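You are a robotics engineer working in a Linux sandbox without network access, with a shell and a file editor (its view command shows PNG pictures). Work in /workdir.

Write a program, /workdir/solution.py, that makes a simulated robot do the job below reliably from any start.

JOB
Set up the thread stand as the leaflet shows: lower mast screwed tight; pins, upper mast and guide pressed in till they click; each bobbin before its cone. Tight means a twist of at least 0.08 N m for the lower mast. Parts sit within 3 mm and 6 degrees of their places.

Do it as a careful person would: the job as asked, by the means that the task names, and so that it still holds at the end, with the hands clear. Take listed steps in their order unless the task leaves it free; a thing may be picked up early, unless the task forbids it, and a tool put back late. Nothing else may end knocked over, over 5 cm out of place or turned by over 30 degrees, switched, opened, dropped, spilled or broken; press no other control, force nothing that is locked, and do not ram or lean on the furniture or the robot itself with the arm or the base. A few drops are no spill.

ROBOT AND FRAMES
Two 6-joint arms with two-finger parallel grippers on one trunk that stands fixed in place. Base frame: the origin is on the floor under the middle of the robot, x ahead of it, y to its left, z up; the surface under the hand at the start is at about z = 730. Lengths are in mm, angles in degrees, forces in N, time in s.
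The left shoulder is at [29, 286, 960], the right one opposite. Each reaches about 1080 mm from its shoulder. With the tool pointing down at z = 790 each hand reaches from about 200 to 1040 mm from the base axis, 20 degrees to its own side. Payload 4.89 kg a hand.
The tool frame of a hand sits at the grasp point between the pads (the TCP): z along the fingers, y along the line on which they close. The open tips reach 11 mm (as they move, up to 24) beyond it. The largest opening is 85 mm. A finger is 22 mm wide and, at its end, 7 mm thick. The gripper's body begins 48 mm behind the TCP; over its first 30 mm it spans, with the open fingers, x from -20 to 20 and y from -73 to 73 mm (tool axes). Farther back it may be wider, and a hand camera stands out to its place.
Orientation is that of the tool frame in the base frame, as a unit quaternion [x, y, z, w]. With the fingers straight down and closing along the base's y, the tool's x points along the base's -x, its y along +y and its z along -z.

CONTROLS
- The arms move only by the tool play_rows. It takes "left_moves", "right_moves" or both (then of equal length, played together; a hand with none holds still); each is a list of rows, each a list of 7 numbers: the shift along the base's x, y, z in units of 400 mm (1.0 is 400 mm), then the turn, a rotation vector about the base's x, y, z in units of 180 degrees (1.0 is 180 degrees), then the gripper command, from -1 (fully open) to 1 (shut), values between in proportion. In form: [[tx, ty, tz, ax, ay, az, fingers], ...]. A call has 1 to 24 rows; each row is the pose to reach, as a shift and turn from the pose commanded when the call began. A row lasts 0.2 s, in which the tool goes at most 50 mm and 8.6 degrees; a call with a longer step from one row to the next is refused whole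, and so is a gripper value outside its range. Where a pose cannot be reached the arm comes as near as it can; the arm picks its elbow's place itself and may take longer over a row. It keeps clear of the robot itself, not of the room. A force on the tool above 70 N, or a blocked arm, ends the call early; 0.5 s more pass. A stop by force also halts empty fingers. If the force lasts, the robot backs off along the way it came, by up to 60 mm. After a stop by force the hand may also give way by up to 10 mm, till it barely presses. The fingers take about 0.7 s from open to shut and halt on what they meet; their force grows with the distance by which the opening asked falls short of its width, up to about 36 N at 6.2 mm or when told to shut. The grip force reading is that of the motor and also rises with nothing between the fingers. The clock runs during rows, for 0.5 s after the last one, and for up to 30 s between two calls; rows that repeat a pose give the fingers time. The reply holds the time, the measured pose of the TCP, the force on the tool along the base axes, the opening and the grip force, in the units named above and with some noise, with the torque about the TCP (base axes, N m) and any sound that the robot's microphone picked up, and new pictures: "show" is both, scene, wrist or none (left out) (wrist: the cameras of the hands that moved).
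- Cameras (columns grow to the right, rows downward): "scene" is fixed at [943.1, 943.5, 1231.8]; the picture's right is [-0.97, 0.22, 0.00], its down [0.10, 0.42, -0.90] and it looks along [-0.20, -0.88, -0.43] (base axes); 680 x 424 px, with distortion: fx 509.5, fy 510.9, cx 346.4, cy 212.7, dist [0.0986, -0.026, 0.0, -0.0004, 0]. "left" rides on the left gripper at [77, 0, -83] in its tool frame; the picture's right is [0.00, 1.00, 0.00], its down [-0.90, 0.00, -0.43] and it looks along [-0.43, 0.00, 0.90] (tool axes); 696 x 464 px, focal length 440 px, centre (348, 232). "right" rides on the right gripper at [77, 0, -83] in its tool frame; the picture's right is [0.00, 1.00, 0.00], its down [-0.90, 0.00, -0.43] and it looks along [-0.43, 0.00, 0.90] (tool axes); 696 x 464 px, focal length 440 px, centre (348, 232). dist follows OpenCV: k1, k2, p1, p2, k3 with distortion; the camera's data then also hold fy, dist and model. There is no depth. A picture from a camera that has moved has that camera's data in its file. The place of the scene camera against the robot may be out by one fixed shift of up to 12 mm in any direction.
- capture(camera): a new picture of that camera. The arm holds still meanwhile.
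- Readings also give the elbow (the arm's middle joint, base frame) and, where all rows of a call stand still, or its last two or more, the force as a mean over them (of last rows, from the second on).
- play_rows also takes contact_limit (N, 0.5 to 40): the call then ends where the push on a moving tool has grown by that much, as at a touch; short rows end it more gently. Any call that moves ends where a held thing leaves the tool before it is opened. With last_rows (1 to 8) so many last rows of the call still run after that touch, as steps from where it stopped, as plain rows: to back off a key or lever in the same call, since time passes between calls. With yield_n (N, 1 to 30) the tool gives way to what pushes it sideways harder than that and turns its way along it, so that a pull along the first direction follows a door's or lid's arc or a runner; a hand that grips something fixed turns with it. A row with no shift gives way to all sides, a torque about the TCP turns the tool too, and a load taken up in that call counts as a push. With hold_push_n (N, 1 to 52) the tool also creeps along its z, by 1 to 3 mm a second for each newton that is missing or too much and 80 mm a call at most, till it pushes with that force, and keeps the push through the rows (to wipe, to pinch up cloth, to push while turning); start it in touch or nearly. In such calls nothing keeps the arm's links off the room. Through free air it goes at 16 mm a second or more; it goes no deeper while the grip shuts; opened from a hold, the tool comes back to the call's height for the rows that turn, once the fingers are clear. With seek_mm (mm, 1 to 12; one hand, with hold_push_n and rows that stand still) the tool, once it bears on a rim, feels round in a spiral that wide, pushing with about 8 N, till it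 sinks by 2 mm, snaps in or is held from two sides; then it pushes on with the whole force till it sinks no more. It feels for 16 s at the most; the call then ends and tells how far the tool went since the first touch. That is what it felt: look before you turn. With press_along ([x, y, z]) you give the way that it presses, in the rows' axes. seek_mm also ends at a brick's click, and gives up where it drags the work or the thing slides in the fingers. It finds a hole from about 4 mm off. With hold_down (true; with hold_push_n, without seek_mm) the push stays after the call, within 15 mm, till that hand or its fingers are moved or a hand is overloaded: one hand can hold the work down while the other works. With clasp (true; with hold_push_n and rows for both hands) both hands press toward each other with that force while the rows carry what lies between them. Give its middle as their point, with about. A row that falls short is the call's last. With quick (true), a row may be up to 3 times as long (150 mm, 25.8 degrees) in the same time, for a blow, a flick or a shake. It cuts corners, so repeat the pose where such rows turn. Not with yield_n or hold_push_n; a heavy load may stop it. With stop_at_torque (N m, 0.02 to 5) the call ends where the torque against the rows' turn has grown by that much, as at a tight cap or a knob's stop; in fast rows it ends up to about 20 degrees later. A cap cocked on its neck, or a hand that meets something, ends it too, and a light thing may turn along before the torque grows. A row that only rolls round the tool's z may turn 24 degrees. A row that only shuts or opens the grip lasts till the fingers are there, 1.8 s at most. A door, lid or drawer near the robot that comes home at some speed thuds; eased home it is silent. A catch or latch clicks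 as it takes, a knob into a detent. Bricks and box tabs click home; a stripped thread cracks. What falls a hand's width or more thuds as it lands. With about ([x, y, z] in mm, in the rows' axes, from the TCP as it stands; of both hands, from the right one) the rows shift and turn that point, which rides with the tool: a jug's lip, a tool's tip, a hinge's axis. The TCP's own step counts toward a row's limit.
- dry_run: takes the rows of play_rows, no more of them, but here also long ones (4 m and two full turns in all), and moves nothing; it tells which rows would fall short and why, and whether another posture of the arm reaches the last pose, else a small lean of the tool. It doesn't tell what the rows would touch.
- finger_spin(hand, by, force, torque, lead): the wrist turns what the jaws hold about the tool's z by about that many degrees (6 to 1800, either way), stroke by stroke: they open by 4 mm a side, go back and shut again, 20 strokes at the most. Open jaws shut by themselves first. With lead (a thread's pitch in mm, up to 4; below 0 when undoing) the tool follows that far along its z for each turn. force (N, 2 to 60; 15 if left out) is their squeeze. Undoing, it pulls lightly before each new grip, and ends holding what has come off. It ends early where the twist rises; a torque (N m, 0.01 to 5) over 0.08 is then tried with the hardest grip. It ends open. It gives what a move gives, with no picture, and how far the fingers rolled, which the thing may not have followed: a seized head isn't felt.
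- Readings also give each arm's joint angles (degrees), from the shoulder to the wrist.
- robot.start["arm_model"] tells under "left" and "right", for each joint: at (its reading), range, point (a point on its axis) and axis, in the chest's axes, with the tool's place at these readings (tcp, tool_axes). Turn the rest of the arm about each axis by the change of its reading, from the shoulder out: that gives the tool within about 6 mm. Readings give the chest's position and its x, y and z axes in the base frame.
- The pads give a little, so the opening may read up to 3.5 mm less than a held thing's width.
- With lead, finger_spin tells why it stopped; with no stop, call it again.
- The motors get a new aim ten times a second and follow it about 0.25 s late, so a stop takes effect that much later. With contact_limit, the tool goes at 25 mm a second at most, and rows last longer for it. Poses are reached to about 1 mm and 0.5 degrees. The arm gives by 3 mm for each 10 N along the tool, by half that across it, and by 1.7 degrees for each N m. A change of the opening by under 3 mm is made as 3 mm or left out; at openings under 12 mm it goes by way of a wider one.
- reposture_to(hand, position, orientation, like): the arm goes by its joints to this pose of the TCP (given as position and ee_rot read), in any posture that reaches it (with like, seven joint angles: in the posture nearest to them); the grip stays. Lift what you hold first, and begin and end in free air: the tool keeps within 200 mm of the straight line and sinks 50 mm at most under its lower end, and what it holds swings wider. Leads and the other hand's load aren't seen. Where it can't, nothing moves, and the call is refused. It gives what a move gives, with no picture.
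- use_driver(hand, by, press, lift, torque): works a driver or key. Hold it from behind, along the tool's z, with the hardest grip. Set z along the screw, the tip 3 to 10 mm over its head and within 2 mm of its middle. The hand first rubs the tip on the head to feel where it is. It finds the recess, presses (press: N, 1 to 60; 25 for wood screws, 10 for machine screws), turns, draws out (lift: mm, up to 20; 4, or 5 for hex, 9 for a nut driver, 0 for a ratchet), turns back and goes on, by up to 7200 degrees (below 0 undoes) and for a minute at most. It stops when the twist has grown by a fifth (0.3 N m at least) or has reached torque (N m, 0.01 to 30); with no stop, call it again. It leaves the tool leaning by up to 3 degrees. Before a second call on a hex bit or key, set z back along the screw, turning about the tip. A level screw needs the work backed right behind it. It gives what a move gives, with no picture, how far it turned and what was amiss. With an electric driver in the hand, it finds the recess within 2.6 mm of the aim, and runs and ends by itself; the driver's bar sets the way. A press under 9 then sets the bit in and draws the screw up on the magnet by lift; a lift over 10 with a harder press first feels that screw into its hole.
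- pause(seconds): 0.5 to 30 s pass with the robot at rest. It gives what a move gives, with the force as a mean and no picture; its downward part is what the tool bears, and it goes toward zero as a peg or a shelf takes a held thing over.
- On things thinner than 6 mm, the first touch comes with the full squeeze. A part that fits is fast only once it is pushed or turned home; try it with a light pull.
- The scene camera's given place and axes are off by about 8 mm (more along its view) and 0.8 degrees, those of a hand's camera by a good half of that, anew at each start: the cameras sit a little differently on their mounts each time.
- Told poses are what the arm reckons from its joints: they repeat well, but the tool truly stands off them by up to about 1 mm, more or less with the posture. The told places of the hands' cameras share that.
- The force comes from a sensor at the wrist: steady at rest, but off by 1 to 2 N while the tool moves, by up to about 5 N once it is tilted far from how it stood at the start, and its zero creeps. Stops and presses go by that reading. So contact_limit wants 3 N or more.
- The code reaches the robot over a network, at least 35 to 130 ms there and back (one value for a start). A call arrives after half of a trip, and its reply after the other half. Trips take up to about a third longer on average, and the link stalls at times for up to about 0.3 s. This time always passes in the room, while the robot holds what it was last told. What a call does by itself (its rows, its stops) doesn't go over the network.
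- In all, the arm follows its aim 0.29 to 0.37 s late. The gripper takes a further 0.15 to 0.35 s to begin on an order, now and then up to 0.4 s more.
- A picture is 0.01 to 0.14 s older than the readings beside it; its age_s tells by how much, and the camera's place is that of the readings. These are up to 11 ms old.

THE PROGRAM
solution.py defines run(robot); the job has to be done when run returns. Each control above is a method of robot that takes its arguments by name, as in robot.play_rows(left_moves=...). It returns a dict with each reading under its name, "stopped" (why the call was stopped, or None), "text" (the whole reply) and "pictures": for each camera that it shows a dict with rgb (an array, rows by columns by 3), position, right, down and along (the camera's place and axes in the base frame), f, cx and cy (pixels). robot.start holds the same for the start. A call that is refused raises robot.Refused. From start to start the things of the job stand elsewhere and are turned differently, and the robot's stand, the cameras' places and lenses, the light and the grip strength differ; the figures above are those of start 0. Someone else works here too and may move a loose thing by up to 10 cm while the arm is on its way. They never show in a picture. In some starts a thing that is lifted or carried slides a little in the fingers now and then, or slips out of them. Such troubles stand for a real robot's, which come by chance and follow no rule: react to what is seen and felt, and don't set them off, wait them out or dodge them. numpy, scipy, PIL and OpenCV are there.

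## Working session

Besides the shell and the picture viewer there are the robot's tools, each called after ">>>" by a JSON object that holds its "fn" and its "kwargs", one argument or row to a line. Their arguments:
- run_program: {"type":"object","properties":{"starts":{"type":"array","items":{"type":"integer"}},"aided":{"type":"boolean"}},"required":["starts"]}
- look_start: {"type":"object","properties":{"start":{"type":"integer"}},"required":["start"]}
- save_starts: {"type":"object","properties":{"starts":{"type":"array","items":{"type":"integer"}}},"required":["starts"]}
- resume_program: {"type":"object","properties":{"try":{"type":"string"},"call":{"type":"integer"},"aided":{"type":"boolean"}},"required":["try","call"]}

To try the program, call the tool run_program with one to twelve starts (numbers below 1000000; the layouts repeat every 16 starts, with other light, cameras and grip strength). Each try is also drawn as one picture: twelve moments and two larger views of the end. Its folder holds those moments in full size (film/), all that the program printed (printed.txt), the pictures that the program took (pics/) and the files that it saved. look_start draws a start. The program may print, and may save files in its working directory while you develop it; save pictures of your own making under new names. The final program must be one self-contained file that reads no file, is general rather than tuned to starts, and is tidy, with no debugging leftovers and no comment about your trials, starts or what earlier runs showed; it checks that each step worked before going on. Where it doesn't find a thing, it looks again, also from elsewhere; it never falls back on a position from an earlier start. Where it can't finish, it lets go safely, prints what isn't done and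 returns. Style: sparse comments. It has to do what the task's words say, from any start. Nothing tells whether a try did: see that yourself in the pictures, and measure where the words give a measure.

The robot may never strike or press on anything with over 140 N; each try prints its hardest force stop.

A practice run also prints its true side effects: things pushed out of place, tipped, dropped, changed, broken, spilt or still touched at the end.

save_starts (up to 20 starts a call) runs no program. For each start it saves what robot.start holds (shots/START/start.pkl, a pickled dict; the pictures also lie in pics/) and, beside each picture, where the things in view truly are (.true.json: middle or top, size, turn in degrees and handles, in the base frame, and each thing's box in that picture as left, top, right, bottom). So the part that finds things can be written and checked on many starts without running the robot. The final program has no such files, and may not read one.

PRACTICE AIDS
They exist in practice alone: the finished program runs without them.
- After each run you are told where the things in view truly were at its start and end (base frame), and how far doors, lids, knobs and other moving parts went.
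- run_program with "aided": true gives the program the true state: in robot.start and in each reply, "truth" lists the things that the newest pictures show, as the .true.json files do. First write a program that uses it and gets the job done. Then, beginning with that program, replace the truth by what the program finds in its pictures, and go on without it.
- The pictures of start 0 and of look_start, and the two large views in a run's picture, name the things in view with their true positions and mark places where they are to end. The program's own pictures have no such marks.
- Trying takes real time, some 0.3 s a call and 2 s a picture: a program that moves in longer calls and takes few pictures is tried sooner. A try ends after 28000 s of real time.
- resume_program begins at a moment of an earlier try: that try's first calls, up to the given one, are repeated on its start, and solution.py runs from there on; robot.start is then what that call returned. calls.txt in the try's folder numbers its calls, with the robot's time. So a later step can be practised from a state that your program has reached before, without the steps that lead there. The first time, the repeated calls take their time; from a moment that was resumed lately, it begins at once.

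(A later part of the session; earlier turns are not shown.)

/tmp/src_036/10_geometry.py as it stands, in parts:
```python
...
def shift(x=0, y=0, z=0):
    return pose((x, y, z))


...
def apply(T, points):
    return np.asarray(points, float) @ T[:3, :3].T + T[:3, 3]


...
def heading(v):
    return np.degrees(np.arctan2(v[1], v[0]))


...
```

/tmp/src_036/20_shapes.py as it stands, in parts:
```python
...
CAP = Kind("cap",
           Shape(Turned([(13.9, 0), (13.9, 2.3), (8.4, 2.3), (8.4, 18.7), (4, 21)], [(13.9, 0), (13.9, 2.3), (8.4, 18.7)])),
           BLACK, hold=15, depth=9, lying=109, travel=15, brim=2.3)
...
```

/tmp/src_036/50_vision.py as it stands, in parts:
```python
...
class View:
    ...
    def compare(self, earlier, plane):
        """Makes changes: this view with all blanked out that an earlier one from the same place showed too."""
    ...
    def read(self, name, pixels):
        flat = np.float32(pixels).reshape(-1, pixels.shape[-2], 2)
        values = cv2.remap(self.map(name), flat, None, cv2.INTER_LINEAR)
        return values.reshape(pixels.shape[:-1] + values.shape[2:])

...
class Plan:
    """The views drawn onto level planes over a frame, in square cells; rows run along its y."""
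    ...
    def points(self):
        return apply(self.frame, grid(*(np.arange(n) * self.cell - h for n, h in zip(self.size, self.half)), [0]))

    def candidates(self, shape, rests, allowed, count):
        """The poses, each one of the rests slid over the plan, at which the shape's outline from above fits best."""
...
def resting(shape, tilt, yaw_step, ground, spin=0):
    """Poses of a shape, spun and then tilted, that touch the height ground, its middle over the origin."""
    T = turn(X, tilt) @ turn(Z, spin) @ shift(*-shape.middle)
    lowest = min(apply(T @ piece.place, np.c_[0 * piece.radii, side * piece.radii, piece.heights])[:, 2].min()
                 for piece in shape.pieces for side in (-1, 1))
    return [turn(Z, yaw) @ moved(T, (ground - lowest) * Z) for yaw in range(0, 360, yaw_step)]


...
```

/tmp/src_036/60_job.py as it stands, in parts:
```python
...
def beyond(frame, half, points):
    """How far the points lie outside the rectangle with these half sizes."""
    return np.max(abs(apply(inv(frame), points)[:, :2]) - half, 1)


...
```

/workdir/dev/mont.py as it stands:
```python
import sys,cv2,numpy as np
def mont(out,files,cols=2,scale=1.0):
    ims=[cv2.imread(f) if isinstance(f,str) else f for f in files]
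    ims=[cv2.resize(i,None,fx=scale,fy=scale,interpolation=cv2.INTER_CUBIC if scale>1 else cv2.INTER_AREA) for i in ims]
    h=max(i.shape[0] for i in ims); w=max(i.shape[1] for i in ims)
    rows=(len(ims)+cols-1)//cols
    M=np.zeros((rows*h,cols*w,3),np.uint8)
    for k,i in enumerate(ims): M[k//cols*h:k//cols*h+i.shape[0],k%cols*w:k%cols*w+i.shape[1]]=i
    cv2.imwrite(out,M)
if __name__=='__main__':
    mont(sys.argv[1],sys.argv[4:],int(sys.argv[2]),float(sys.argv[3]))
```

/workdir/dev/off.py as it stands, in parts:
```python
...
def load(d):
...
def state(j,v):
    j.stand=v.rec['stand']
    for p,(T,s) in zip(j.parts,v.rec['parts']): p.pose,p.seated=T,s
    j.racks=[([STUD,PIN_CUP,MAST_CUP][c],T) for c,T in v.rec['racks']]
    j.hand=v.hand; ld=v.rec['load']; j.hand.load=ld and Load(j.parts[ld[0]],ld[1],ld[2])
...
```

>>> {"fn": "resume_program", "kwargs": {
  "try": "039_start124",
  "call": 415,
  "aided": true
}}

```text
start 124: the program ran to its end; ended at 1439 s after 227 calls; force stops 0; side effects: none; picture: runs/040_start124/film.png
truly, at the start (base frame, mm): stand base middle [461.0, 519.0, 754.0], turned -90.0 degrees; cone holder middle [435.0, 700.0, 759.0], turned -90.0 degrees; red thread cone middle [612.0, 124.0, 786.0], turned -150.0 degrees; spool cap middle [660.0, 211.0, 747.0], turned 99.0 degrees; red wound bobbin middle [591.0, 589.0, 745.0], turned -90.0 degrees; cone holder middle [428.0, 880.0, 759.0], turned -74.0 degrees; cream thread cone middle [355.0, 829.0, 786.0], turned -96.0 degrees; spool cap middle [365.0, 363.0, 749.0], turned -144.0 degrees; cream wound bobbin middle [578.0, 423.0, 745.0], turned -18.0 degrees; cone holder middle [540.0, 797.0, 759.0], turned -180.0 degrees; teal thread cone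 middle [509.0, 707.0, 786.0], turned 169.0 degrees; spool cap middle [335.0, 498.0, 749.0], turned 149.0 degrees; teal wound bobbin middle [619.0, 380.0, 745.0], turned 120.0 degrees; spool pin middle [600.0, 824.0, 802.0], turned -90.0 degrees; spool pin middle [600.0, 769.0, 802.0], turned -90.0 degrees; spool pin middle [600.0, 714.0, 802.0], turned -90.0 degrees
truly, at the end (base frame, mm): stand base middle [461.0, 520.0, 754.0], turned -90.0 degrees; cone holder middle [462.0, 440.0, 775.0], turned 17.0 degrees; red thread cone middle [460.0, 600.0, 806.0], turned -90.0 degrees; spool cap middle [461.0, 601.0, 864.0], turned 147.0 degrees; red wound bobbin middle [591.0, 590.0, 745.0], turned -90.0 degrees; cone holder middle [461.0, 520.0, 775.0], turned -29.0 degrees; cream thread cone middle [461.0, 520.0, 806.0], turned -63.0 degrees; spool cap middle [460.0, 520.0, 864.0], turned -133.0 degrees; cone holder middle [461.0, 600.0, 775.0], turned -175.0 degrees; teal thread cone middle [462.0, 440.0, 806.0], turned 139.0 degrees; spool cap middle [462.0, 440.0, 864.0], turned 101.0 degrees; lower mast middle [515.0, 520.0, 805.0], turned -58.0 degrees
  SHOVE cap left [  -0. -118.    0.] 0
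cap: it first had to be freed
 [v0 c8] [v1 c10] [v2 c12]   lying cap 0.83 new 0.00 [ 116. -137.   14.] 106
 [v3 c15] [v4 c17] [v5 c19] [v6 c21] [v7 c23] [v8 c25] [v9 c27] [v10 c29] [v11 c31] [v12 c34] [v13 c36] [v14 c38] [v15 c40] [v16 c42]  spot cap 0.7 [-293. -174.    2.] 109
   lying cap 0.75 new 0.56 [-292. -185.    7.] 112
   lying cap 0.78 new 0.47 [-306. -181.   16.] 112
   TRUTH cone holder [ 147.9 -211.5   34.3] 0
  SHOVE cap left [ 0. 43.  0.] 0
cap: it first had to be freed
 [v17 c50] [v18 c52] [v19 c54]   lying cap 0.65 new 0.00 [-119.  -96.   28.] 102
 [v20 c57] [v21 c59] [v22 c61] [v23 c63] [v24 c65] [v25 c67] [v26 c69] [v27 c71] [v28 c73] [v29 c76] [v30 c78] [v31 c80] [v32 c82] [v33 c84] [v34 c86] [v35 c88] [v36 c90] [v37 c92] [v38 c94] [v39 c96] [v40 c98] [v41 c100] [v42 c102] [v43 c104] [v44 c106] [v45 c108] [v46 c110] [v47 c112] [v48 c114] [v49 c116]cap: it is nowhere in sight
 [v50 c118] [v51 c120] [v52 c122] [v53 c124] [v54 c126] [v55 c128] [v56 c130] [v57 c132] [v58 c134] [v59 c136] [v60 c138] [v61 c140] [v62 c143] [v63 c145] [v64 c147] [v65 c149] [v66 c151]  spot cap 0.89 [ 114. -127.   10.] 109
   lying cap 0.81 new 0.80 [ 116. -137.   13.] 107
   TRUTH spool cap [-1.1 -0.2  0.9] 107
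  SHOVE cap left [ -0. -78.   0.] 0
cap: it first had to be freed
 [v67 c159] [v68 c161] [v69 c163]   lying cap 0.62 new 0.00 [ 132. -134.   15.] 108
   lying cap 0.57 new 0.00 [-73. -92.  34.] 109
 [v70 c166] [v71 c168] [v72 c170] [v73 c172] [v74 c174] [v75 c176] [v76 c178] [v77 c180] [v78 c182] [v79 c185] [v80 c187] [v81 c189] [v82 c191] [v83 c193]  spot cap 0.91 [ 129. -124.   11.] 109
   lying cap 0.83 new 0.81 [ 134. -133.   13.] 107
   lying cap 0.75 new 0.46 [-305. -181.   15.] 111
   TRUTH spool cap [-1.3 -0.1  0.8] 107
plan cap left cost 0 tilt 75 tip 23.5 [v84 c196] close 0.78 [-0.2  0.2 -0. ] 0.2 grip 16.6/16.8 31N
 [v85 c201] [v86 c203] hand 0.94 0.94 [-0.5 -0.3 -0.2] 0.1   left -0.0 [0.7, 0.0, 0.6]plan cap left cost 0 tilt -75 tip 14.5 [v87 c210] close 0.79 [ 1.2 -0.1 -0.2] 0.3 grip 16.6/16.8 31N
 [v88 c215] [v89 c218] hand 0.70 0.70 [-0.7 -0.2 -0.3] 0.2   stand 0.99/0.18 [ 0.2 -0.3 -0. ]  lean 0.91 [ 1.1 -1.4 -0. ]  sunk 7.7 [0.1 0.2]  left 0.6 [1.1, 2.6, -2.6] [v90 c225] seat 0.90 [ 0.1  0.4 -0.1]  OK t 1432
Stopped: enough. Not done: red bobbin, cream bobbin, teal bobbin, upper mast, guide
real 591 s, cpu 123 s
```

```bash
cd /workdir && cat dev/sets.py dev/det.py; cat > /tmp/v5.py <<'EOF'
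exec(open('/workdir/dev/off.py').read())
def load2(d):
    j,V,r=load(d)
    F=[]
    for f in r['first']:
        w=View({**f['picture'],'rgb':cv2.imdecode(f['picture']['rgb'],1)},j.hands[f['side']=='right']); w.opening=f['opening']; F.append(w)
    for w in V:
        if 'first' in w.rec and F: w.compare(F[w.rec['first']],j.mat)
    return j,V,r
if __name__=='__main__':
  j,V,r=load2('runs/040_start124')
  for sp in r['spots']:
    v=V[sp['view']-1]; state(j,v); j.hand.load=None
    for p,(T,s) in zip(j.parts,sp['parts']): p.pose,p.seated=T,s
    views=V[sp['view']-sp['n']:sp['view']]
    P=apply(j.mat,(129,-124,11) if sp['view']>67 else (114,-127,10))
    changes=[v.changes for v in views if v.changes]; out=[]
    for some in (views,changes):
        if not some: continue
        plan=Plan(some,j.mat@shift(0,45),(500,270),2); pts=plan.points(); region=(beyond(j.stand,(123,73),pts)>-6)&(beyond(j.mat,(430,165),pts)<6)
        C=plan.candidates(CAP.shape,resting(CAP.shape,109,12,0),region,80)
        d=[norm(apply(T,CAP.shape.middle)-P) for T in C]; i=[k for k,x in enumerate(d) if x<12]
        out.append((len(C),[(k,round(d[k]),round(heading((inv(j.mat)@C[k])[:2,2]))) for k in i]))
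    print(sp['view'],out)
EOF
OMP_NUM_THREADS=1 python3 /tmp/v5.py
```

```text
"""survey datasets with true poses: SETS -> (name, job, views, true poses)"""
exec(open('/workdir/dev/off.py').read())
L=pickle.load(open('/workdir/dev/layouts.pkl','rb'))
def _make():
    out=[]
    for d in RECS[:-2]+['/workdir/runs/'+x for x in ('011_start0','015_start1','016_start13','017_start49','018_start54','018_start56')]:
        j,V,r=load(d); V=V[:14]; j.hand=V[0].hand
        if 'states' in r and r['states']: j.stand,j.mat=r['states'][0]['stand'],r['states'][0]['mat']
        else:
            if V[0].rec.get('stand') is not None and '010' not in d: j.stand=r['views'][14]['stand']
            recal(j,V); j.mat=fit(MAT_EDGES,j.mat,V,(15,15,.01,.01,.01,3),(24,16,12,8,5,3))[0]
        l=L[num(d)%16]; M=j.stand@inv(l['stand'])
        out.append(dict(name=os.path.basename(d),views=[dict(picture=v.picture,opening=v.opening) for v in V],side=j.hand.side,mount=j.hand.mount,mat=j.mat,stand=j.stand,true=[M@T for T in l['parts']],start=r['start']))
    j,V,r=load('/workdir/runs/019_start56')
    for nm,W in (('019a',V[5:13]),('019b',V[5:21])):
        out.append(dict(name=nm,views=[dict(picture=v.picture,opening=v.opening) for v in W],side='left',mount=j.hands[0].mount,mat=j.mat,stand=j.stand,true=None,start=r['start']))
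    pickle.dump(out,open('/workdir/dev/sets.pkl','wb'))
if not os.path.exists('/workdir/dev/sets.pkl'): _make()
SETS={s['name']:s for s in pickle.load(open('/workdir/dev/sets.pkl','rb'))}
def get(name):
    s=SETS[name]; rb=Rb(); rb.start=s['start']; j=Job(rb); j.mat,j.stand=s['mat'],s['stand']
    j.hand=h=j.hands[s['side']=='right']; h.mount=s['mount']; V=[]
    for v in s['views']: h.opening=v['opening']; V.append(View(v['picture'],h))
    return j,V,s['true']
def show(v,shape,T,half=55,k=4,screens=[],held=False):
    im=cv2.resize(v.picture['rgb'][...,::-1],None,fx=k,fy=k,interpolation=cv2.INTER_CUBIC)
    p,pull,miss,st=match_edges(v,shape,T,2,held,screens)
    q=st*np.exp(-.5*miss**2)
    for (x,y),s in zip((v.project(p)+.5)*k-.5,q): cv2.circle(im,(int(x),int(y)),2,(0,int(255*s),int(255*(1-s))),-1)
    c=(v.project(apply(T,shape.middle))+.5)*k
    im=cv2.getRectSubPix(im,(2*half*k,2*half*k),(float(c[0]),float(c[1]))); cv2.putText(im,'%.2f'%q.mean(),(5,20),0,.7,(255,255,255),2); return im
exec(open('/workdir/dev/sets.py').read())
"""detection against the true places"""
k,n=map(int,sys.argv[1:3])
for name in list(SETS)[k::n]:
    j,V,true=get(name); j.hand.reply['time_s']=0
    if true is None: continue
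    t=time.time(); j.spot(V); out=[]
    if true:
        tr=truth(num(name)); b=[t for t in tr if 'base' in t['name']][0]; off=np.r_[b['centre'][:2],754.7]-j.stand[:3,3]
        for p in j.parts:
            if p.pose is not None:
                key={'pin':'spool pin','cap':'spool cap','lower mast':'lower','upper mast':'upper'}.get(p.kind.name) or p.kind.name.replace(' cone',' thread cone').replace(' bobbin',' wound bobbin')
                c=apply(p.pose,p.kind.shape.top/2*Z)+off
                d=[np.array(t['centre'])-c for t in tr if key in t['name']]
                if d and p.kind is not GUIDE:
                    d=min(d,key=norm)
                    if norm(d)>2.2: out.append('%s %s %.0f'%(p.kind.name,d.round(1),angle(p.pose[:3,2],Z)))
    print(name,'%.0fs'%(time.time()-t),[p.kind.name for p in j.missing()],out,flush=True)
import resource; print(resource.getrusage(0).ru_maxrss/1024)
3 [(80, [(5, 3, 102)])]
17 [(80, [(8, 3, 102)]), (80, [(8, 5, 102)])]
20 [(63, [])]
34 [(80, [(38, 6, 114)]), (80, [(6, 6, 114)])]
42 [(80, [(35, 1, 102)]), (80, [(6, 6, 114)])]
50 [(80, [(8, 5, 102)]), (80, [(6, 6, 114)])]
53 [(80, [])]
67 [(80, [(21, 5, 102)]), (80, [(5, 5, 102)])]
70 [(80, [(0, 4, 126)])]
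84 [(80, [(8, 1, 126)]), (80, [(4, 1, 126)])]
```

```bash
cd /workdir && wc -l src/*.py && grep -n "def guesses" -A60 src/60_job.py
```

```text
   77 src/10_geometry.py
  241 src/20_shapes.py
  200 src/30_arm.py
  130 src/40_room.py
  280 src/50_vision.py
  331 src/60_job.py
  593 src/70_job.py
 1852 total
213:    def guesses(self, plan, kind, fallen):
214-        """Likely shapes and poses of a part: standing or leaning over an edge and, if asked, lying or propped up."""
215-        points = plan.points()
216-        off_mat, off_base = beyond(self.mat, (430, 165), points), beyond(self.stand, (123, 73), points)
217-        x, y, _ = apply(inv(self.mat), points).T
218-        free = (abs(x) > 215) | (y < 172)
219-        for part in self.parts:
220-            if part.pose is not None and not part.seated:
221-                free &= norm((points - apply(part.pose, part.kind.shape.middle))[:, :2], axis=1) > 10
222-        shape, fine, yaw_step = kind.shape, 3 if kind is GUIDE else 360, int(np.clip(240 / kind.shape.size, 3, 12))
223-        grounds = [(0, (off_mat < 6) & (off_base > -6), off_base),
224-                   (-MAT_HEIGHT, off_mat > -12, off_mat),
225-                   (BASE_HEIGHT, off_base < 6, None)]
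226-        for ground, region, off_step in grounds[:3 if fallen else 1 if kind is GUIDE else 2]:
227-            tries = [(kind.stored, resting(shape, 0, fine, ground), region)]
228-            if shape.size < 35 and off_step is not None and (fallen or ground):
229-                leaning = resting(shape, 18, 90, ground) + resting(shape, 33, 90, ground)
230-                tries.append((shape, leaning, region & (off_step < 20)))
231-            if fallen and kind.rack:
232-                tries.append((shape, resting(shape, 0, fine, ground), region))
233-            if fallen:
234-                tries.append((shape, resting(shape, kind.lying, yaw_step, ground), region))
235-            if fallen and shape.size > 35 and not ground:
236-                tries += [(shape, rests, free) for rests in propped(kind, yaw_step)]
237-            for outline, rests, allowed in tries:
238-                for T in plan.candidates(outline, rests, allowed & free, 12 if kind.rack else 6):
239-                    yield LYING_PIN if kind is PIN and T[2, 2] < 0.7 else outline, T
240-
241-    def sightings(self, views, plan, kind, fallen):
242-        """Where the views show this kind: the shape seen, its pose, its support and the views that show it best."""
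243-        screens, changes = self.screens(), [view.changes for view in views if view.changes]
244-        reaches = (12, 8, 5, 4, 3, 2) if fallen and kind is GUIDE else (5, 4, 3, 2)
245-        for shape, T in self.guesses(plan, kind, fallen):
246-            near = best_views(kind, T, views, screens)
247-            flat = fit(shape, T, near, (4, 4, 0.3, 0.1, 0.1, 4), (5, 4, 3, 2), screens) if T[2, 2] > 0.99 else (T, 0)
248-            T, support = fit(shape, T, near, (4, 4, 3, 6, 6, 4), reaches, screens, kind.shape.middle[2])
249-            if flat[1] > support - 0.04:
250-                T, support = flat
251-            if support > 0.55 and T[2, 2] < 0.7 and kind.width < 22:
252-                # The edges of mat and base can pass for a small lying part, but they were there from the outset.
253-                new = fit(shape, T, best_views(kind, T, changes, screens, 0.4), np.full(6, 0.3), (2,), screens)[1]
254-                self.debug.append((kind.name, support, new, T))  #D
255-                support *= np.interp(new, (0.25, 0.5), (0.5, 1.1))
256-            support *= 0.9 ** self.missed(kind, T)
257-            if support > 0.55:
258-                yield shape, T, support, near
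259-
260-    def has_room(self, kind, T):
261-        """Could a part be at T, given the ground and the things already found?"""
262-        balls = kind.shape.balls_at(T)[:, None]
263-        others = [(part.kind.shape, part.pose) for part in self.parts if part.pose is not None]
264-        gaps = clearance(balls, solids_of(others + ([] if kind.rack else self.racks)))
265-        above_ground = clearance(balls, self.ground()).min() > -4.5
266-        return above_ground and gaps.min() > -2 - kind.shape.size / 10 and np.median(gaps) > 3
267-
268-    def spot(self, views, least=0.66):
269-        """Finds missing parts in the views, by outline and colour; the best-seen get first claim on a place."""
270-        bare = apply(self.mat, grid(np.arange(-410, 411, 12), np.arange(-145, 146, 12), [0]))
271-        bare = bare[beyond(self.stand, (123, 73), bare) > 10]
272-        changes = [view.changes for view in views if view.changes]
273-        whole, changed = (Plan(some, self.mat @ shift(0, 45), (500, 270), 2) for some in (views, changes))
```

```bash
cd /workdir && cat dev/build.sh && cat /tmp/v5.py && ls runs 2>/dev/null | tail; ls
```

```text
#!/bin/bash
# with tails: keeps the lines marked #D; without: the final program
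cd /workdir
if [ $# -gt 0 ]; then cat src/*.py "$@" > solution.py; else cat src/*.py | grep -v '#D$' > solution.py; fi
python3 -c "import ast;ast.parse(open('solution.py').read())"
exec(open('/workdir/dev/off.py').read())
def load2(d):
    j,V,r=load(d)
    F=[]
    for f in r['first']:
        w=View({**f['picture'],'rgb':cv2.imdecode(f['picture']['rgb'],1)},j.hands[f['side']=='right']); w.opening=f['opening']; F.append(w)
    for w in V:
        if 'first' in w.rec and F: w.compare(F[w.rec['first']],j.mat)
    return j,V,r
if __name__=='__main__':
  j,V,r=load2('runs/040_start124')
  for sp in r['spots']:
    v=V[sp['view']-1]; state(j,v); j.hand.load=None
    for p,(T,s) in zip(j.parts,sp['parts']): p.pose,p.seated=T,s
    views=V[sp['view']-sp['n']:sp['view']]
    P=apply(j.mat,(129,-124,11) if sp['view']>67 else (114,-127,10))
    changes=[v.changes for v in views if v.changes]; out=[]
    for some in (views,changes):
        if not some: continue
        plan=Plan(some,j.mat@shift(0,45),(500,270),2); pts=plan.points(); region=(beyond(j.stand,(123,73),pts)>-6)&(beyond(j.mat,(430,165),pts)<6)
        C=plan.candidates(CAP.shape,resting(CAP.shape,109,12,0),region,80)
        d=[norm(apply(T,CAP.shape.middle)-P) for T in C]; i=[k for k,x in enumerate(d) if x<12]
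        out.append((len(C),[(k,round(d[k]),round(heading((inv(j.mat)@C[k])[:2,2]))) for k in i]))
    print(sp['view'],out)
037_start216
037_start222
038_start214
039_start121
039_start122
039_start123
039_start124
039_start125
039_start126
040_start124
dev
pics
runs
shots
solution.py
src
start0
```

```bash
cd /workdir && cat src/60_job.py
```

```text
# ---------------------------------------------------------------- knowing the table

SURVEY = ((-360, -70), (-360, 130), (-120, 100), (120, 100), (360, 130), (360, -70), (120, -90), (-120, -90))


def beyond(frame, half, points):
    """How far the points lie outside the rectangle with these half sizes."""
    return np.max(abs(apply(inv(frame), points)[:, :2]) - half, 1)


class Bench:
    """What stands where, and the looking that keeps this up to date."""

    def __init__(self, robot):
        self.robot = robot
        self.hands = [Hand(robot, side) for side in SHOULDERS]
        self.hand = self.mat = self.stand = None
        self.parts = [Part(kind) for kind, _ in STEPS]
        self.debug = []  #D
        self.racks, self.first_views = [], []
        self.misses, self.bumps = [], []    # where a part was looked for in vain, and tool poses that met something

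    def missing(self):
        held = [hand.load.part for hand in self.hands if hand.load]
        return [part for part in self.parts if part.pose is None and part not in held]

    def things(self, but=None):
        things = [(part.kind.shape, part.pose) for part in self.parts if part.pose is not None and part is not but]
        if self.stand is not None:
            things += [(STUD, self.stand @ shift(0, STUD_Y))] + [(PEG, self.stand @ shift(x, PEG_Y)) for x in ROW]
        return things + self.racks

    def screens(self, but=None):
        """What may hide something from the camera."""
        load = self.hand.load
        held = [(load.part.kind.shape, self.hand.load_pose())] if load else []
        return self.things(but) + [(LEAFLET, self.mat @ LEAFLET_PLACE)] + held

    def ground(self):
        """The table, the mat and the stand's base."""
        solids = [box(-2000, 2000, -2000, 2000, -100, -MAT_HEIGHT, self.mat), box(-430, 430, -165, 165, -20, 0, self.mat)]
        return solids + ([] if self.stand is None else [box(-123, 123, -73, 73, -BASE_HEIGHT, 0, self.stand)])

    def obstacles(self, hand, but=None):
        other = self.hands[hand is self.hands[0]]
        other_pose = other.pose if hand is self.hand else self.parking(other)
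        return furniture(self.mat) + solids_of(self.things(but)) + other.solids(other_pose)

    def travel(self, goal):
        """An empty hand crosses above everything; a load goes as low as is free, unless a part is unaccounted for."""
        hand = self.hand
        lowest = self.mat[2, 3] + 170
        if norm(goal[:3, 3] - hand.pose[:3, 3]) < 60:
            lowest = 0
        elif hand.load:
            lowest = self.mat[2, 3] + 110 + hand.load.hold if self.missing() else 0
        hand.follow(route(hand, goal, self.ground() + self.obstacles(hand), lowest))

    def look(self, point, distance, **wishes):
        """A view of point from about this distance, in a list that is empty if the hand can't get one."""
        solids = self.obstacles(self.hand) + [box(-2000, 2000, -2000, 2000, -20, 120, self.mat)]
        for goal in viewpoints(self.hand, point, distance, solids, **wishes)[:4]:
            with suppress(Lost):
                self.travel(goal)
                return [self.hand.snap()]
        return []

    def survey(self, spots, distance=390, tilt=-28):
        return [view for x, y in spots for view in self.look(apply(self.mat, [x, y, 0]), distance, tilt=tilt)]

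    def revisit(self):
        """Takes the first views again, each knowing what has changed since."""
        views = []
        for first in self.first_views:
            self.use(first.hand)
            if clearance(self.hand.balls(first.tool[None], WIDEST), self.obstacles(self.hand)) > 20:
                with suppress(Lost):
                    self.travel(first.tool)
                    self.hand.set_fingers(WIDEST)
                    views.append(self.hand.snap())
                    views[-1].compare(first, self.mat)
        return views

    def parking(self, hand):
        """The hand drawn in and swung outwards until it is well away from the mat."""
        side = 1 if hand.side == "left" else -1
        for swing in range(-15, 121, 15):
            goal = shift(*SHOULDERS[hand.side]) @ turn(Z, side * swing) @ shift(400, 0, 170) @ FINGERS_DOWN
            x, y, _ = apply(inv(self.mat), goal[:3, 3])
            if np.hypot(max(abs(x) - 450, 0), max(abs(y - 50) - 230, 0)) > 500:
                break
        return goal

    def park(self, hand):
        self.hand = hand
        if norm(self.parking(hand)[:3, 3] - hand.pose[:3, 3]) > 20:
            self.travel(self.parking(hand))

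    def use(self, hand):
        if hand is not self.hand:
            self.park(self.hands[hand is self.hands[0]])
            self.hand = hand
        if self.stand is not None and not hand.calibrated:
            self.calibrate(self.survey(((-130, 50), (130, 50), (0, -100))))

    def move_stand(self, stand):
        for part in self.parts:
            if part.seated:
                part.pose = stand @ inv(self.stand) @ part.pose
        self.stand = stand

    def base_in_view(self, view):
        """The share of the base's gilding that nothing hides."""
        points = apply(self.stand, BASE_GILDING.points)
        return np.mean(view.sees(points) & in_sight(points, view.camera[:3, 3], self.screens()))

    def check_stand(self, view, least=0.6):
        """Refines the stand's pose by a view. False if the view doesn't bear it out."""
        leeway = (1.5, 1.5, 0.3, 0.02, 0.02, 0.3)
        stand, support = fit(BASE_GILDING, self.stand, [view], leeway, (8, 6, 4, 3, 2), self.screens())
        print("  stand %.2f/%.2f" % (support, self.base_in_view(view)), (stand[:3, 3] - self.stand[:3, 3]).round(1), end="")  #D
        if support > least:
            self.move_stand(stand)
        return support > least

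    def find_stand(self):
        """Looks at the stand from high above and, if it has been moved, finds it anew."""
        known = self.stand
        for x in (0, -90, 90):
            for view in self.look(apply(known, [x, 0, 0]), 450, tilt=-28):
                if self.base_in_view(view) < 0.2 or self.check_stand(view):
                    return
                stand, _ = find_base(view, self.mat)
                yaw = wrap(2 * (heading(stand[:3, 0]) - heading(known[:3, 0]))) / 2
                self.move_stand(pose([*stand[:2, 3], known[2, 3]], (turn(Z, yaw) @ known)[:3, :3]))
                if self.base_in_view(view) > 0.5 and self.check_stand(view, 0.8):
                    return
                self.move_stand(known)
        raise Lost("the stand is not where it was")

    def calibrate(self, views):
        """Finds how the camera truly sits on the hand, from views of the base's gilding from all round."""
        middle = self.stand[:3, 3]
        outward = heading(middle - SHOULDERS[self.hand.side])
        for yaw, tilt, distance in ((140, 15, 280), (70, -15, 300), (0, 30, 300), (-70, -15, 300), (-140, 15, 280)):
            views += self.look(middle, distance, yaw=outward + yaw, tilt=tilt)
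        known = any(hand.calibrated for hand in self.hands)
        leeway = (0.5, 0.5, 0.3, 0.02, 0.02, 0.1) if known else (10, 10, 5, 0.05, 0.05, 2)
        reaches = (12, 10, 8, 6, 4, 3, 2, 2)
        stand, support = fit(BASE_GILDING, self.stand, views, leeway, reaches, self.things(), hand=self.hand)
        print("calib", self.hand.side, len(views), round(support, 2), stand[:3, 3].round(1), round(heading(stand[:3, 0]), 2))  #D
        if support < 0.5:
            self.hand.mount = np.eye(4)
            raise Lost(f"the {self.hand.side} camera doesn't see the base well")
        self.move_stand(stand)
        self.hand.calibrated = True

    def get_bearings(self):
        """Finds the mat and the base, looking farther afield if need be, and then the parts."""
        views = [View(self.robot.start["pictures"][hand.side], hand) for hand in self.hands]
        self.mat, self.stand = find_mat(views), None
        for afield in ([], [(600, 600), (650, 100)], [(650, -100), (600, -600)], [(350, 800), (850, 300)]):
            spots = [np.array([x, y, TABLE_Z]) for x, y in afield]
            middle = np.mean(spots, 0) if spots else self.mat[:3, 3]
            self.use(min(self.hands, key=lambda hand: norm(SHOULDERS[hand.side] - middle)))
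            views += [view for spot in spots for view in self.look(spot, 520)]
            self.mat = find_mat(views)
            above = self.survey([(0, 0)], 500)
            views += above
            self.mat = find_mat(views)
            stand, support = find_base(above[0], self.mat) if above else (None, 0)
            if support > 0.55:
                break
        else:
            raise Lost("the base is nowhere in sight")
        self.stand = facing_robot(stand)
        surveyed = self.survey(SURVEY)
        guess, self.mat = self.mat, find_mat(views + surveyed)
        if norm(self.mat[:3, 3] - guess[:3, 3]) > 40:
            surveyed = self.survey(SURVEY)
        views = above + surveyed
        self.calibrate(views)
        self.mat[2, 3] = self.stand[2, 3] - BASE_HEIGHT
        self.mat = fit(MAT_EDGES, self.mat, views, (15, 15, 0.01, 0.01, 0.01, 3), (24, 16, 12, 8, 5, 3))[0]
        print("mat", (inv(self.stand) @ self.mat)[:3, 3].round(1))  #D
        self.first_views = views
        self.spot(views)
        if self.missing():
            self.search()

    def level(self, kind, T):
        """T set to stand or lie flat on the table, mat or base if it nearly does so, else None."""
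        middle = apply(T, kind.shape.middle)
        for tilt in (0, kind.lying):
            if abs(angle(T[:3, 2], Z) - tilt) < (3 if kind.shape.size > 40 else 9):
                yaw = heading(np.cross(Z, T[:3, 2]) if tilt and kind is not GUIDE else T[:3, 0])
                for top in self.mat[2, 3] + np.array([-MAT_HEIGHT, 0, BASE_HEIGHT]):
                    rest = turn(Z, yaw) @ resting(kind.shape, tilt, 360, top)[0]
                    if abs(apply(rest, kind.shape.middle)[2] - middle[2]) < 2.5:
                        return moved(rest, middle * [1, 1, 0])

    def rack_at(self, T):
        return next((R for _, R in self.racks if T[2, 2] > 0.9 and norm(T[:3, 3] - R[:3, 3]) < 10), None)

    def refit(self, part, T, views, reaches=(5, 4, 3, 2, 2)):
        """A loose part's pose near T by these views, and how well they bear it out."""
        kind, flat, rack = part.kind, self.level(part.kind, T), self.rack_at(T)
        screens = [(shape, S) for shape, S in self.screens(part) if S is not rack]
        shape = LYING_PIN if kind is PIN and T[2, 2] < 0.7 else kind.shape if rack is None else kind.stored
        T, leeway = (T, (3, 3, 3, 5, 5, 5)) if flat is None else (flat, (3, 3, 0.3, 0.1, 0.1, 3))
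        return fit(shape, T, views, leeway, reaches, screens, kind.shape.middle[2])

    def guesses(self, plan, kind, fallen):
        """Likely shapes and poses of a part: standing or leaning over an edge and, if asked, lying or propped up."""
        points = plan.points()
        off_mat, off_base = beyond(self.mat, (430, 165), points), beyond(self.stand, (123, 73), points)
        x, y, _ = apply(inv(self.mat), points).T
        free = (abs(x) > 215) | (y < 172)
        for part in self.parts:
            if part.pose is not None and not part.seated:
                free &= norm((points - apply(part.pose, part.kind.shape.middle))[:, :2], axis=1) > 10
        shape, fine, yaw_step = kind.shape, 3 if kind is GUIDE else 360, int(np.clip(240 / kind.shape.size, 3, 12))
        grounds = [(0, (off_mat < 6) & (off_base > -6), off_base),
                   (-MAT_HEIGHT, off_mat > -12, off_mat),
                   (BASE_HEIGHT, off_base < 6, None)]
        for ground, region, off_step in grounds[:3 if fallen else 1 if kind is GUIDE else 2]:
            tries = [(kind.stored, resting(shape, 0, fine, ground), region)]
            if shape.size < 35 and off_step is not None and (fallen or ground):
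                leaning = resting(shape, 18, 90, ground) + resting(shape, 33, 90, ground)
                tries.append((shape, leaning, region & (off_step < 20)))
            if fallen and kind.rack:
                tries.append((shape, resting(shape, 0, fine, ground), region))
            if fallen:
                tries.append((shape, resting(shape, kind.lying, yaw_step, ground), region))
            if fallen and shape.size > 35 and not ground:
                tries += [(shape, rests, free) for rests in propped(kind, yaw_step)]
            for outline, rests, allowed in tries:
                for T in plan.candidates(outline, rests, allowed & free, 12 if kind.rack else 6):
                    yield LYING_PIN if kind is PIN and T[2, 2] < 0.7 else outline, T

    def sightings(self, views, plan, kind, fallen):
        """Where the views show this kind: the shape seen, its pose, its support and the views that show it best."""
        screens, changes = self.screens(), [view.changes for view in views if view.changes]
        reaches = (12, 8, 5, 4, 3, 2) if fallen and kind is GUIDE else (5, 4, 3, 2)
        for shape, T in self.guesses(plan, kind, fallen):
            near = best_views(kind, T, views, screens)
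            flat = fit(shape, T, near, (4, 4, 0.3, 0.1, 0.1, 4), (5, 4, 3, 2), screens) if T[2, 2] > 0.99 else (T, 0)
            T, support = fit(shape, T, near, (4, 4, 3, 6, 6, 4), reaches, screens, kind.shape.middle[2])
            if flat[1] > support - 0.04:
                T, support = flat
            if support > 0.55 and T[2, 2] < 0.7 and kind.width < 22:
                # The edges of mat and base can pass for a small lying part, but they were there from the outset.
                new = fit(shape, T, best_views(kind, T, changes, screens, 0.4), np.full(6, 0.3), (2,), screens)[1]
                self.debug.append((kind.name, support, new, T))  #D
                support *= np.interp(new, (0.25, 0.5), (0.5, 1.1))
            support *= 0.9 ** self.missed(kind, T)
            if support > 0.55:
                yield shape, T, support, near

    def has_room(self, kind, T):
        """Could a part be at T, given the ground and the things already found?"""
        balls = kind.shape.balls_at(T)[:, None]
        others = [(part.kind.shape, part.pose) for part in self.parts if part.pose is not None]
        gaps = clearance(balls, solids_of(others + ([] if kind.rack else self.racks)))
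        above_ground = clearance(balls, self.ground()).min() > -4.5
        return above_ground and gaps.min() > -2 - kind.shape.size / 10 and np.median(gaps) > 3

    def spot(self, views, least=0.66):
        """Finds missing parts in the views, by outline and colour; the best-seen get first claim on a place."""
        bare = apply(self.mat, grid(np.arange(-410, 411, 12), np.arange(-145, 146, 12), [0]))
        bare = bare[beyond(self.stand, (123, 73), bare) > 10]
        changes = [view.changes for view in views if view.changes]
        whole, changed = (Plan(some, self.mat @ shift(0, 45), (500, 270), 2) for some in (views, changes))
        for plan, fallen in ((whole, False), (changed, True), (whole, True)):
            found, seen = [], {}
            for kind in dict.fromkeys(part.kind for part in self.missing() if plan.views):
                if kind.shape not in seen:
                    seen[kind.shape] = list(self.sightings(views, plan, kind, fallen))
                found += [(support * colour_match(kind, T, near, bare), kind, shape, T, near)
                          for shape, T, support, near in seen[kind.shape]]
            for score, kind, shape, T, near in sorted(found, key=lambda f: -f[0]):
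                part = next((part for part in self.missing() if part.kind is kind), None)
                if part and score > (least if fallen else 0.76) and self.has_room(kind, T):
                    if kind.rack and shape is kind.stored and self.rack_at(T) is None:
                        self.racks.append((kind.rack, aligned(T, Z)))
                    part.pose = self.refit(part, T, near)[0]
                    self.hand.reply["time_s"] < 70 and score > 0.72 or print("  spot", kind.name, round(score, 2), apply(inv(self.mat), apply(part.pose, kind.shape.middle)).round(), round(angle(part.pose[:3, 2], Z)))  #D

    def review(self, views, but=None):
        """Checks the loose parts against the views; one that is not where it was becomes missing."""
        for part in self.parts:
            if part.pose is None or part.seated or part is but:
                continue
            if near := best_views(part.kind, part.pose, views, self.screens(part), 0.7):
                T, support = self.refit(part, part.pose, near, (6, 4, 3, 2, 2))
                if support < 0.51:
                    print("  GONE", part.kind.name, round(support, 2), apply(inv(self.mat), part.pose[:3, 3]).round())  #D
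                    self.miss(part)
                elif len(near) > 1:
                    part.pose = T

    def glance(self, but=None):
        """A view from where the hand is, which also shows whether any other part has been moved."""
        view = self.hand.snap()
        self.review([view], but)
        return view

    def miss(self, part):
        """Notes that the part was not found where it was thought to be."""
        self.misses.append(apply(part.pose, part.kind.shape.middle))
        part.pose = None

    def missed(self, kind, T):
        """How often a part has been looked for in vain at T."""
        return sum(norm(apply(T, kind.shape.middle) - miss) < 15 for miss in self.misses)

    def search(self, point=None):
        """Looks for what is missing: given a point, round it and for changes; then all over the mat, then aslant."""
        rounds = [(lambda: self.survey(SURVEY), 0.66), (lambda: self.survey(SURVEY, 330, 15), 0.56)]
        if point is not None:
            around = apply(inv(self.mat), point)[:2] + [(-90, -50), (90, -50), (0, 90)]
            rounds[:0] = (lambda: self.survey(around, 330), 0.7), (self.revisit, 0.66)
        views = []
        for looks, least in rounds:
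            views += looks()
            self.review(views)
            self.spot(views, least)
            if not self.missing():
                break
```

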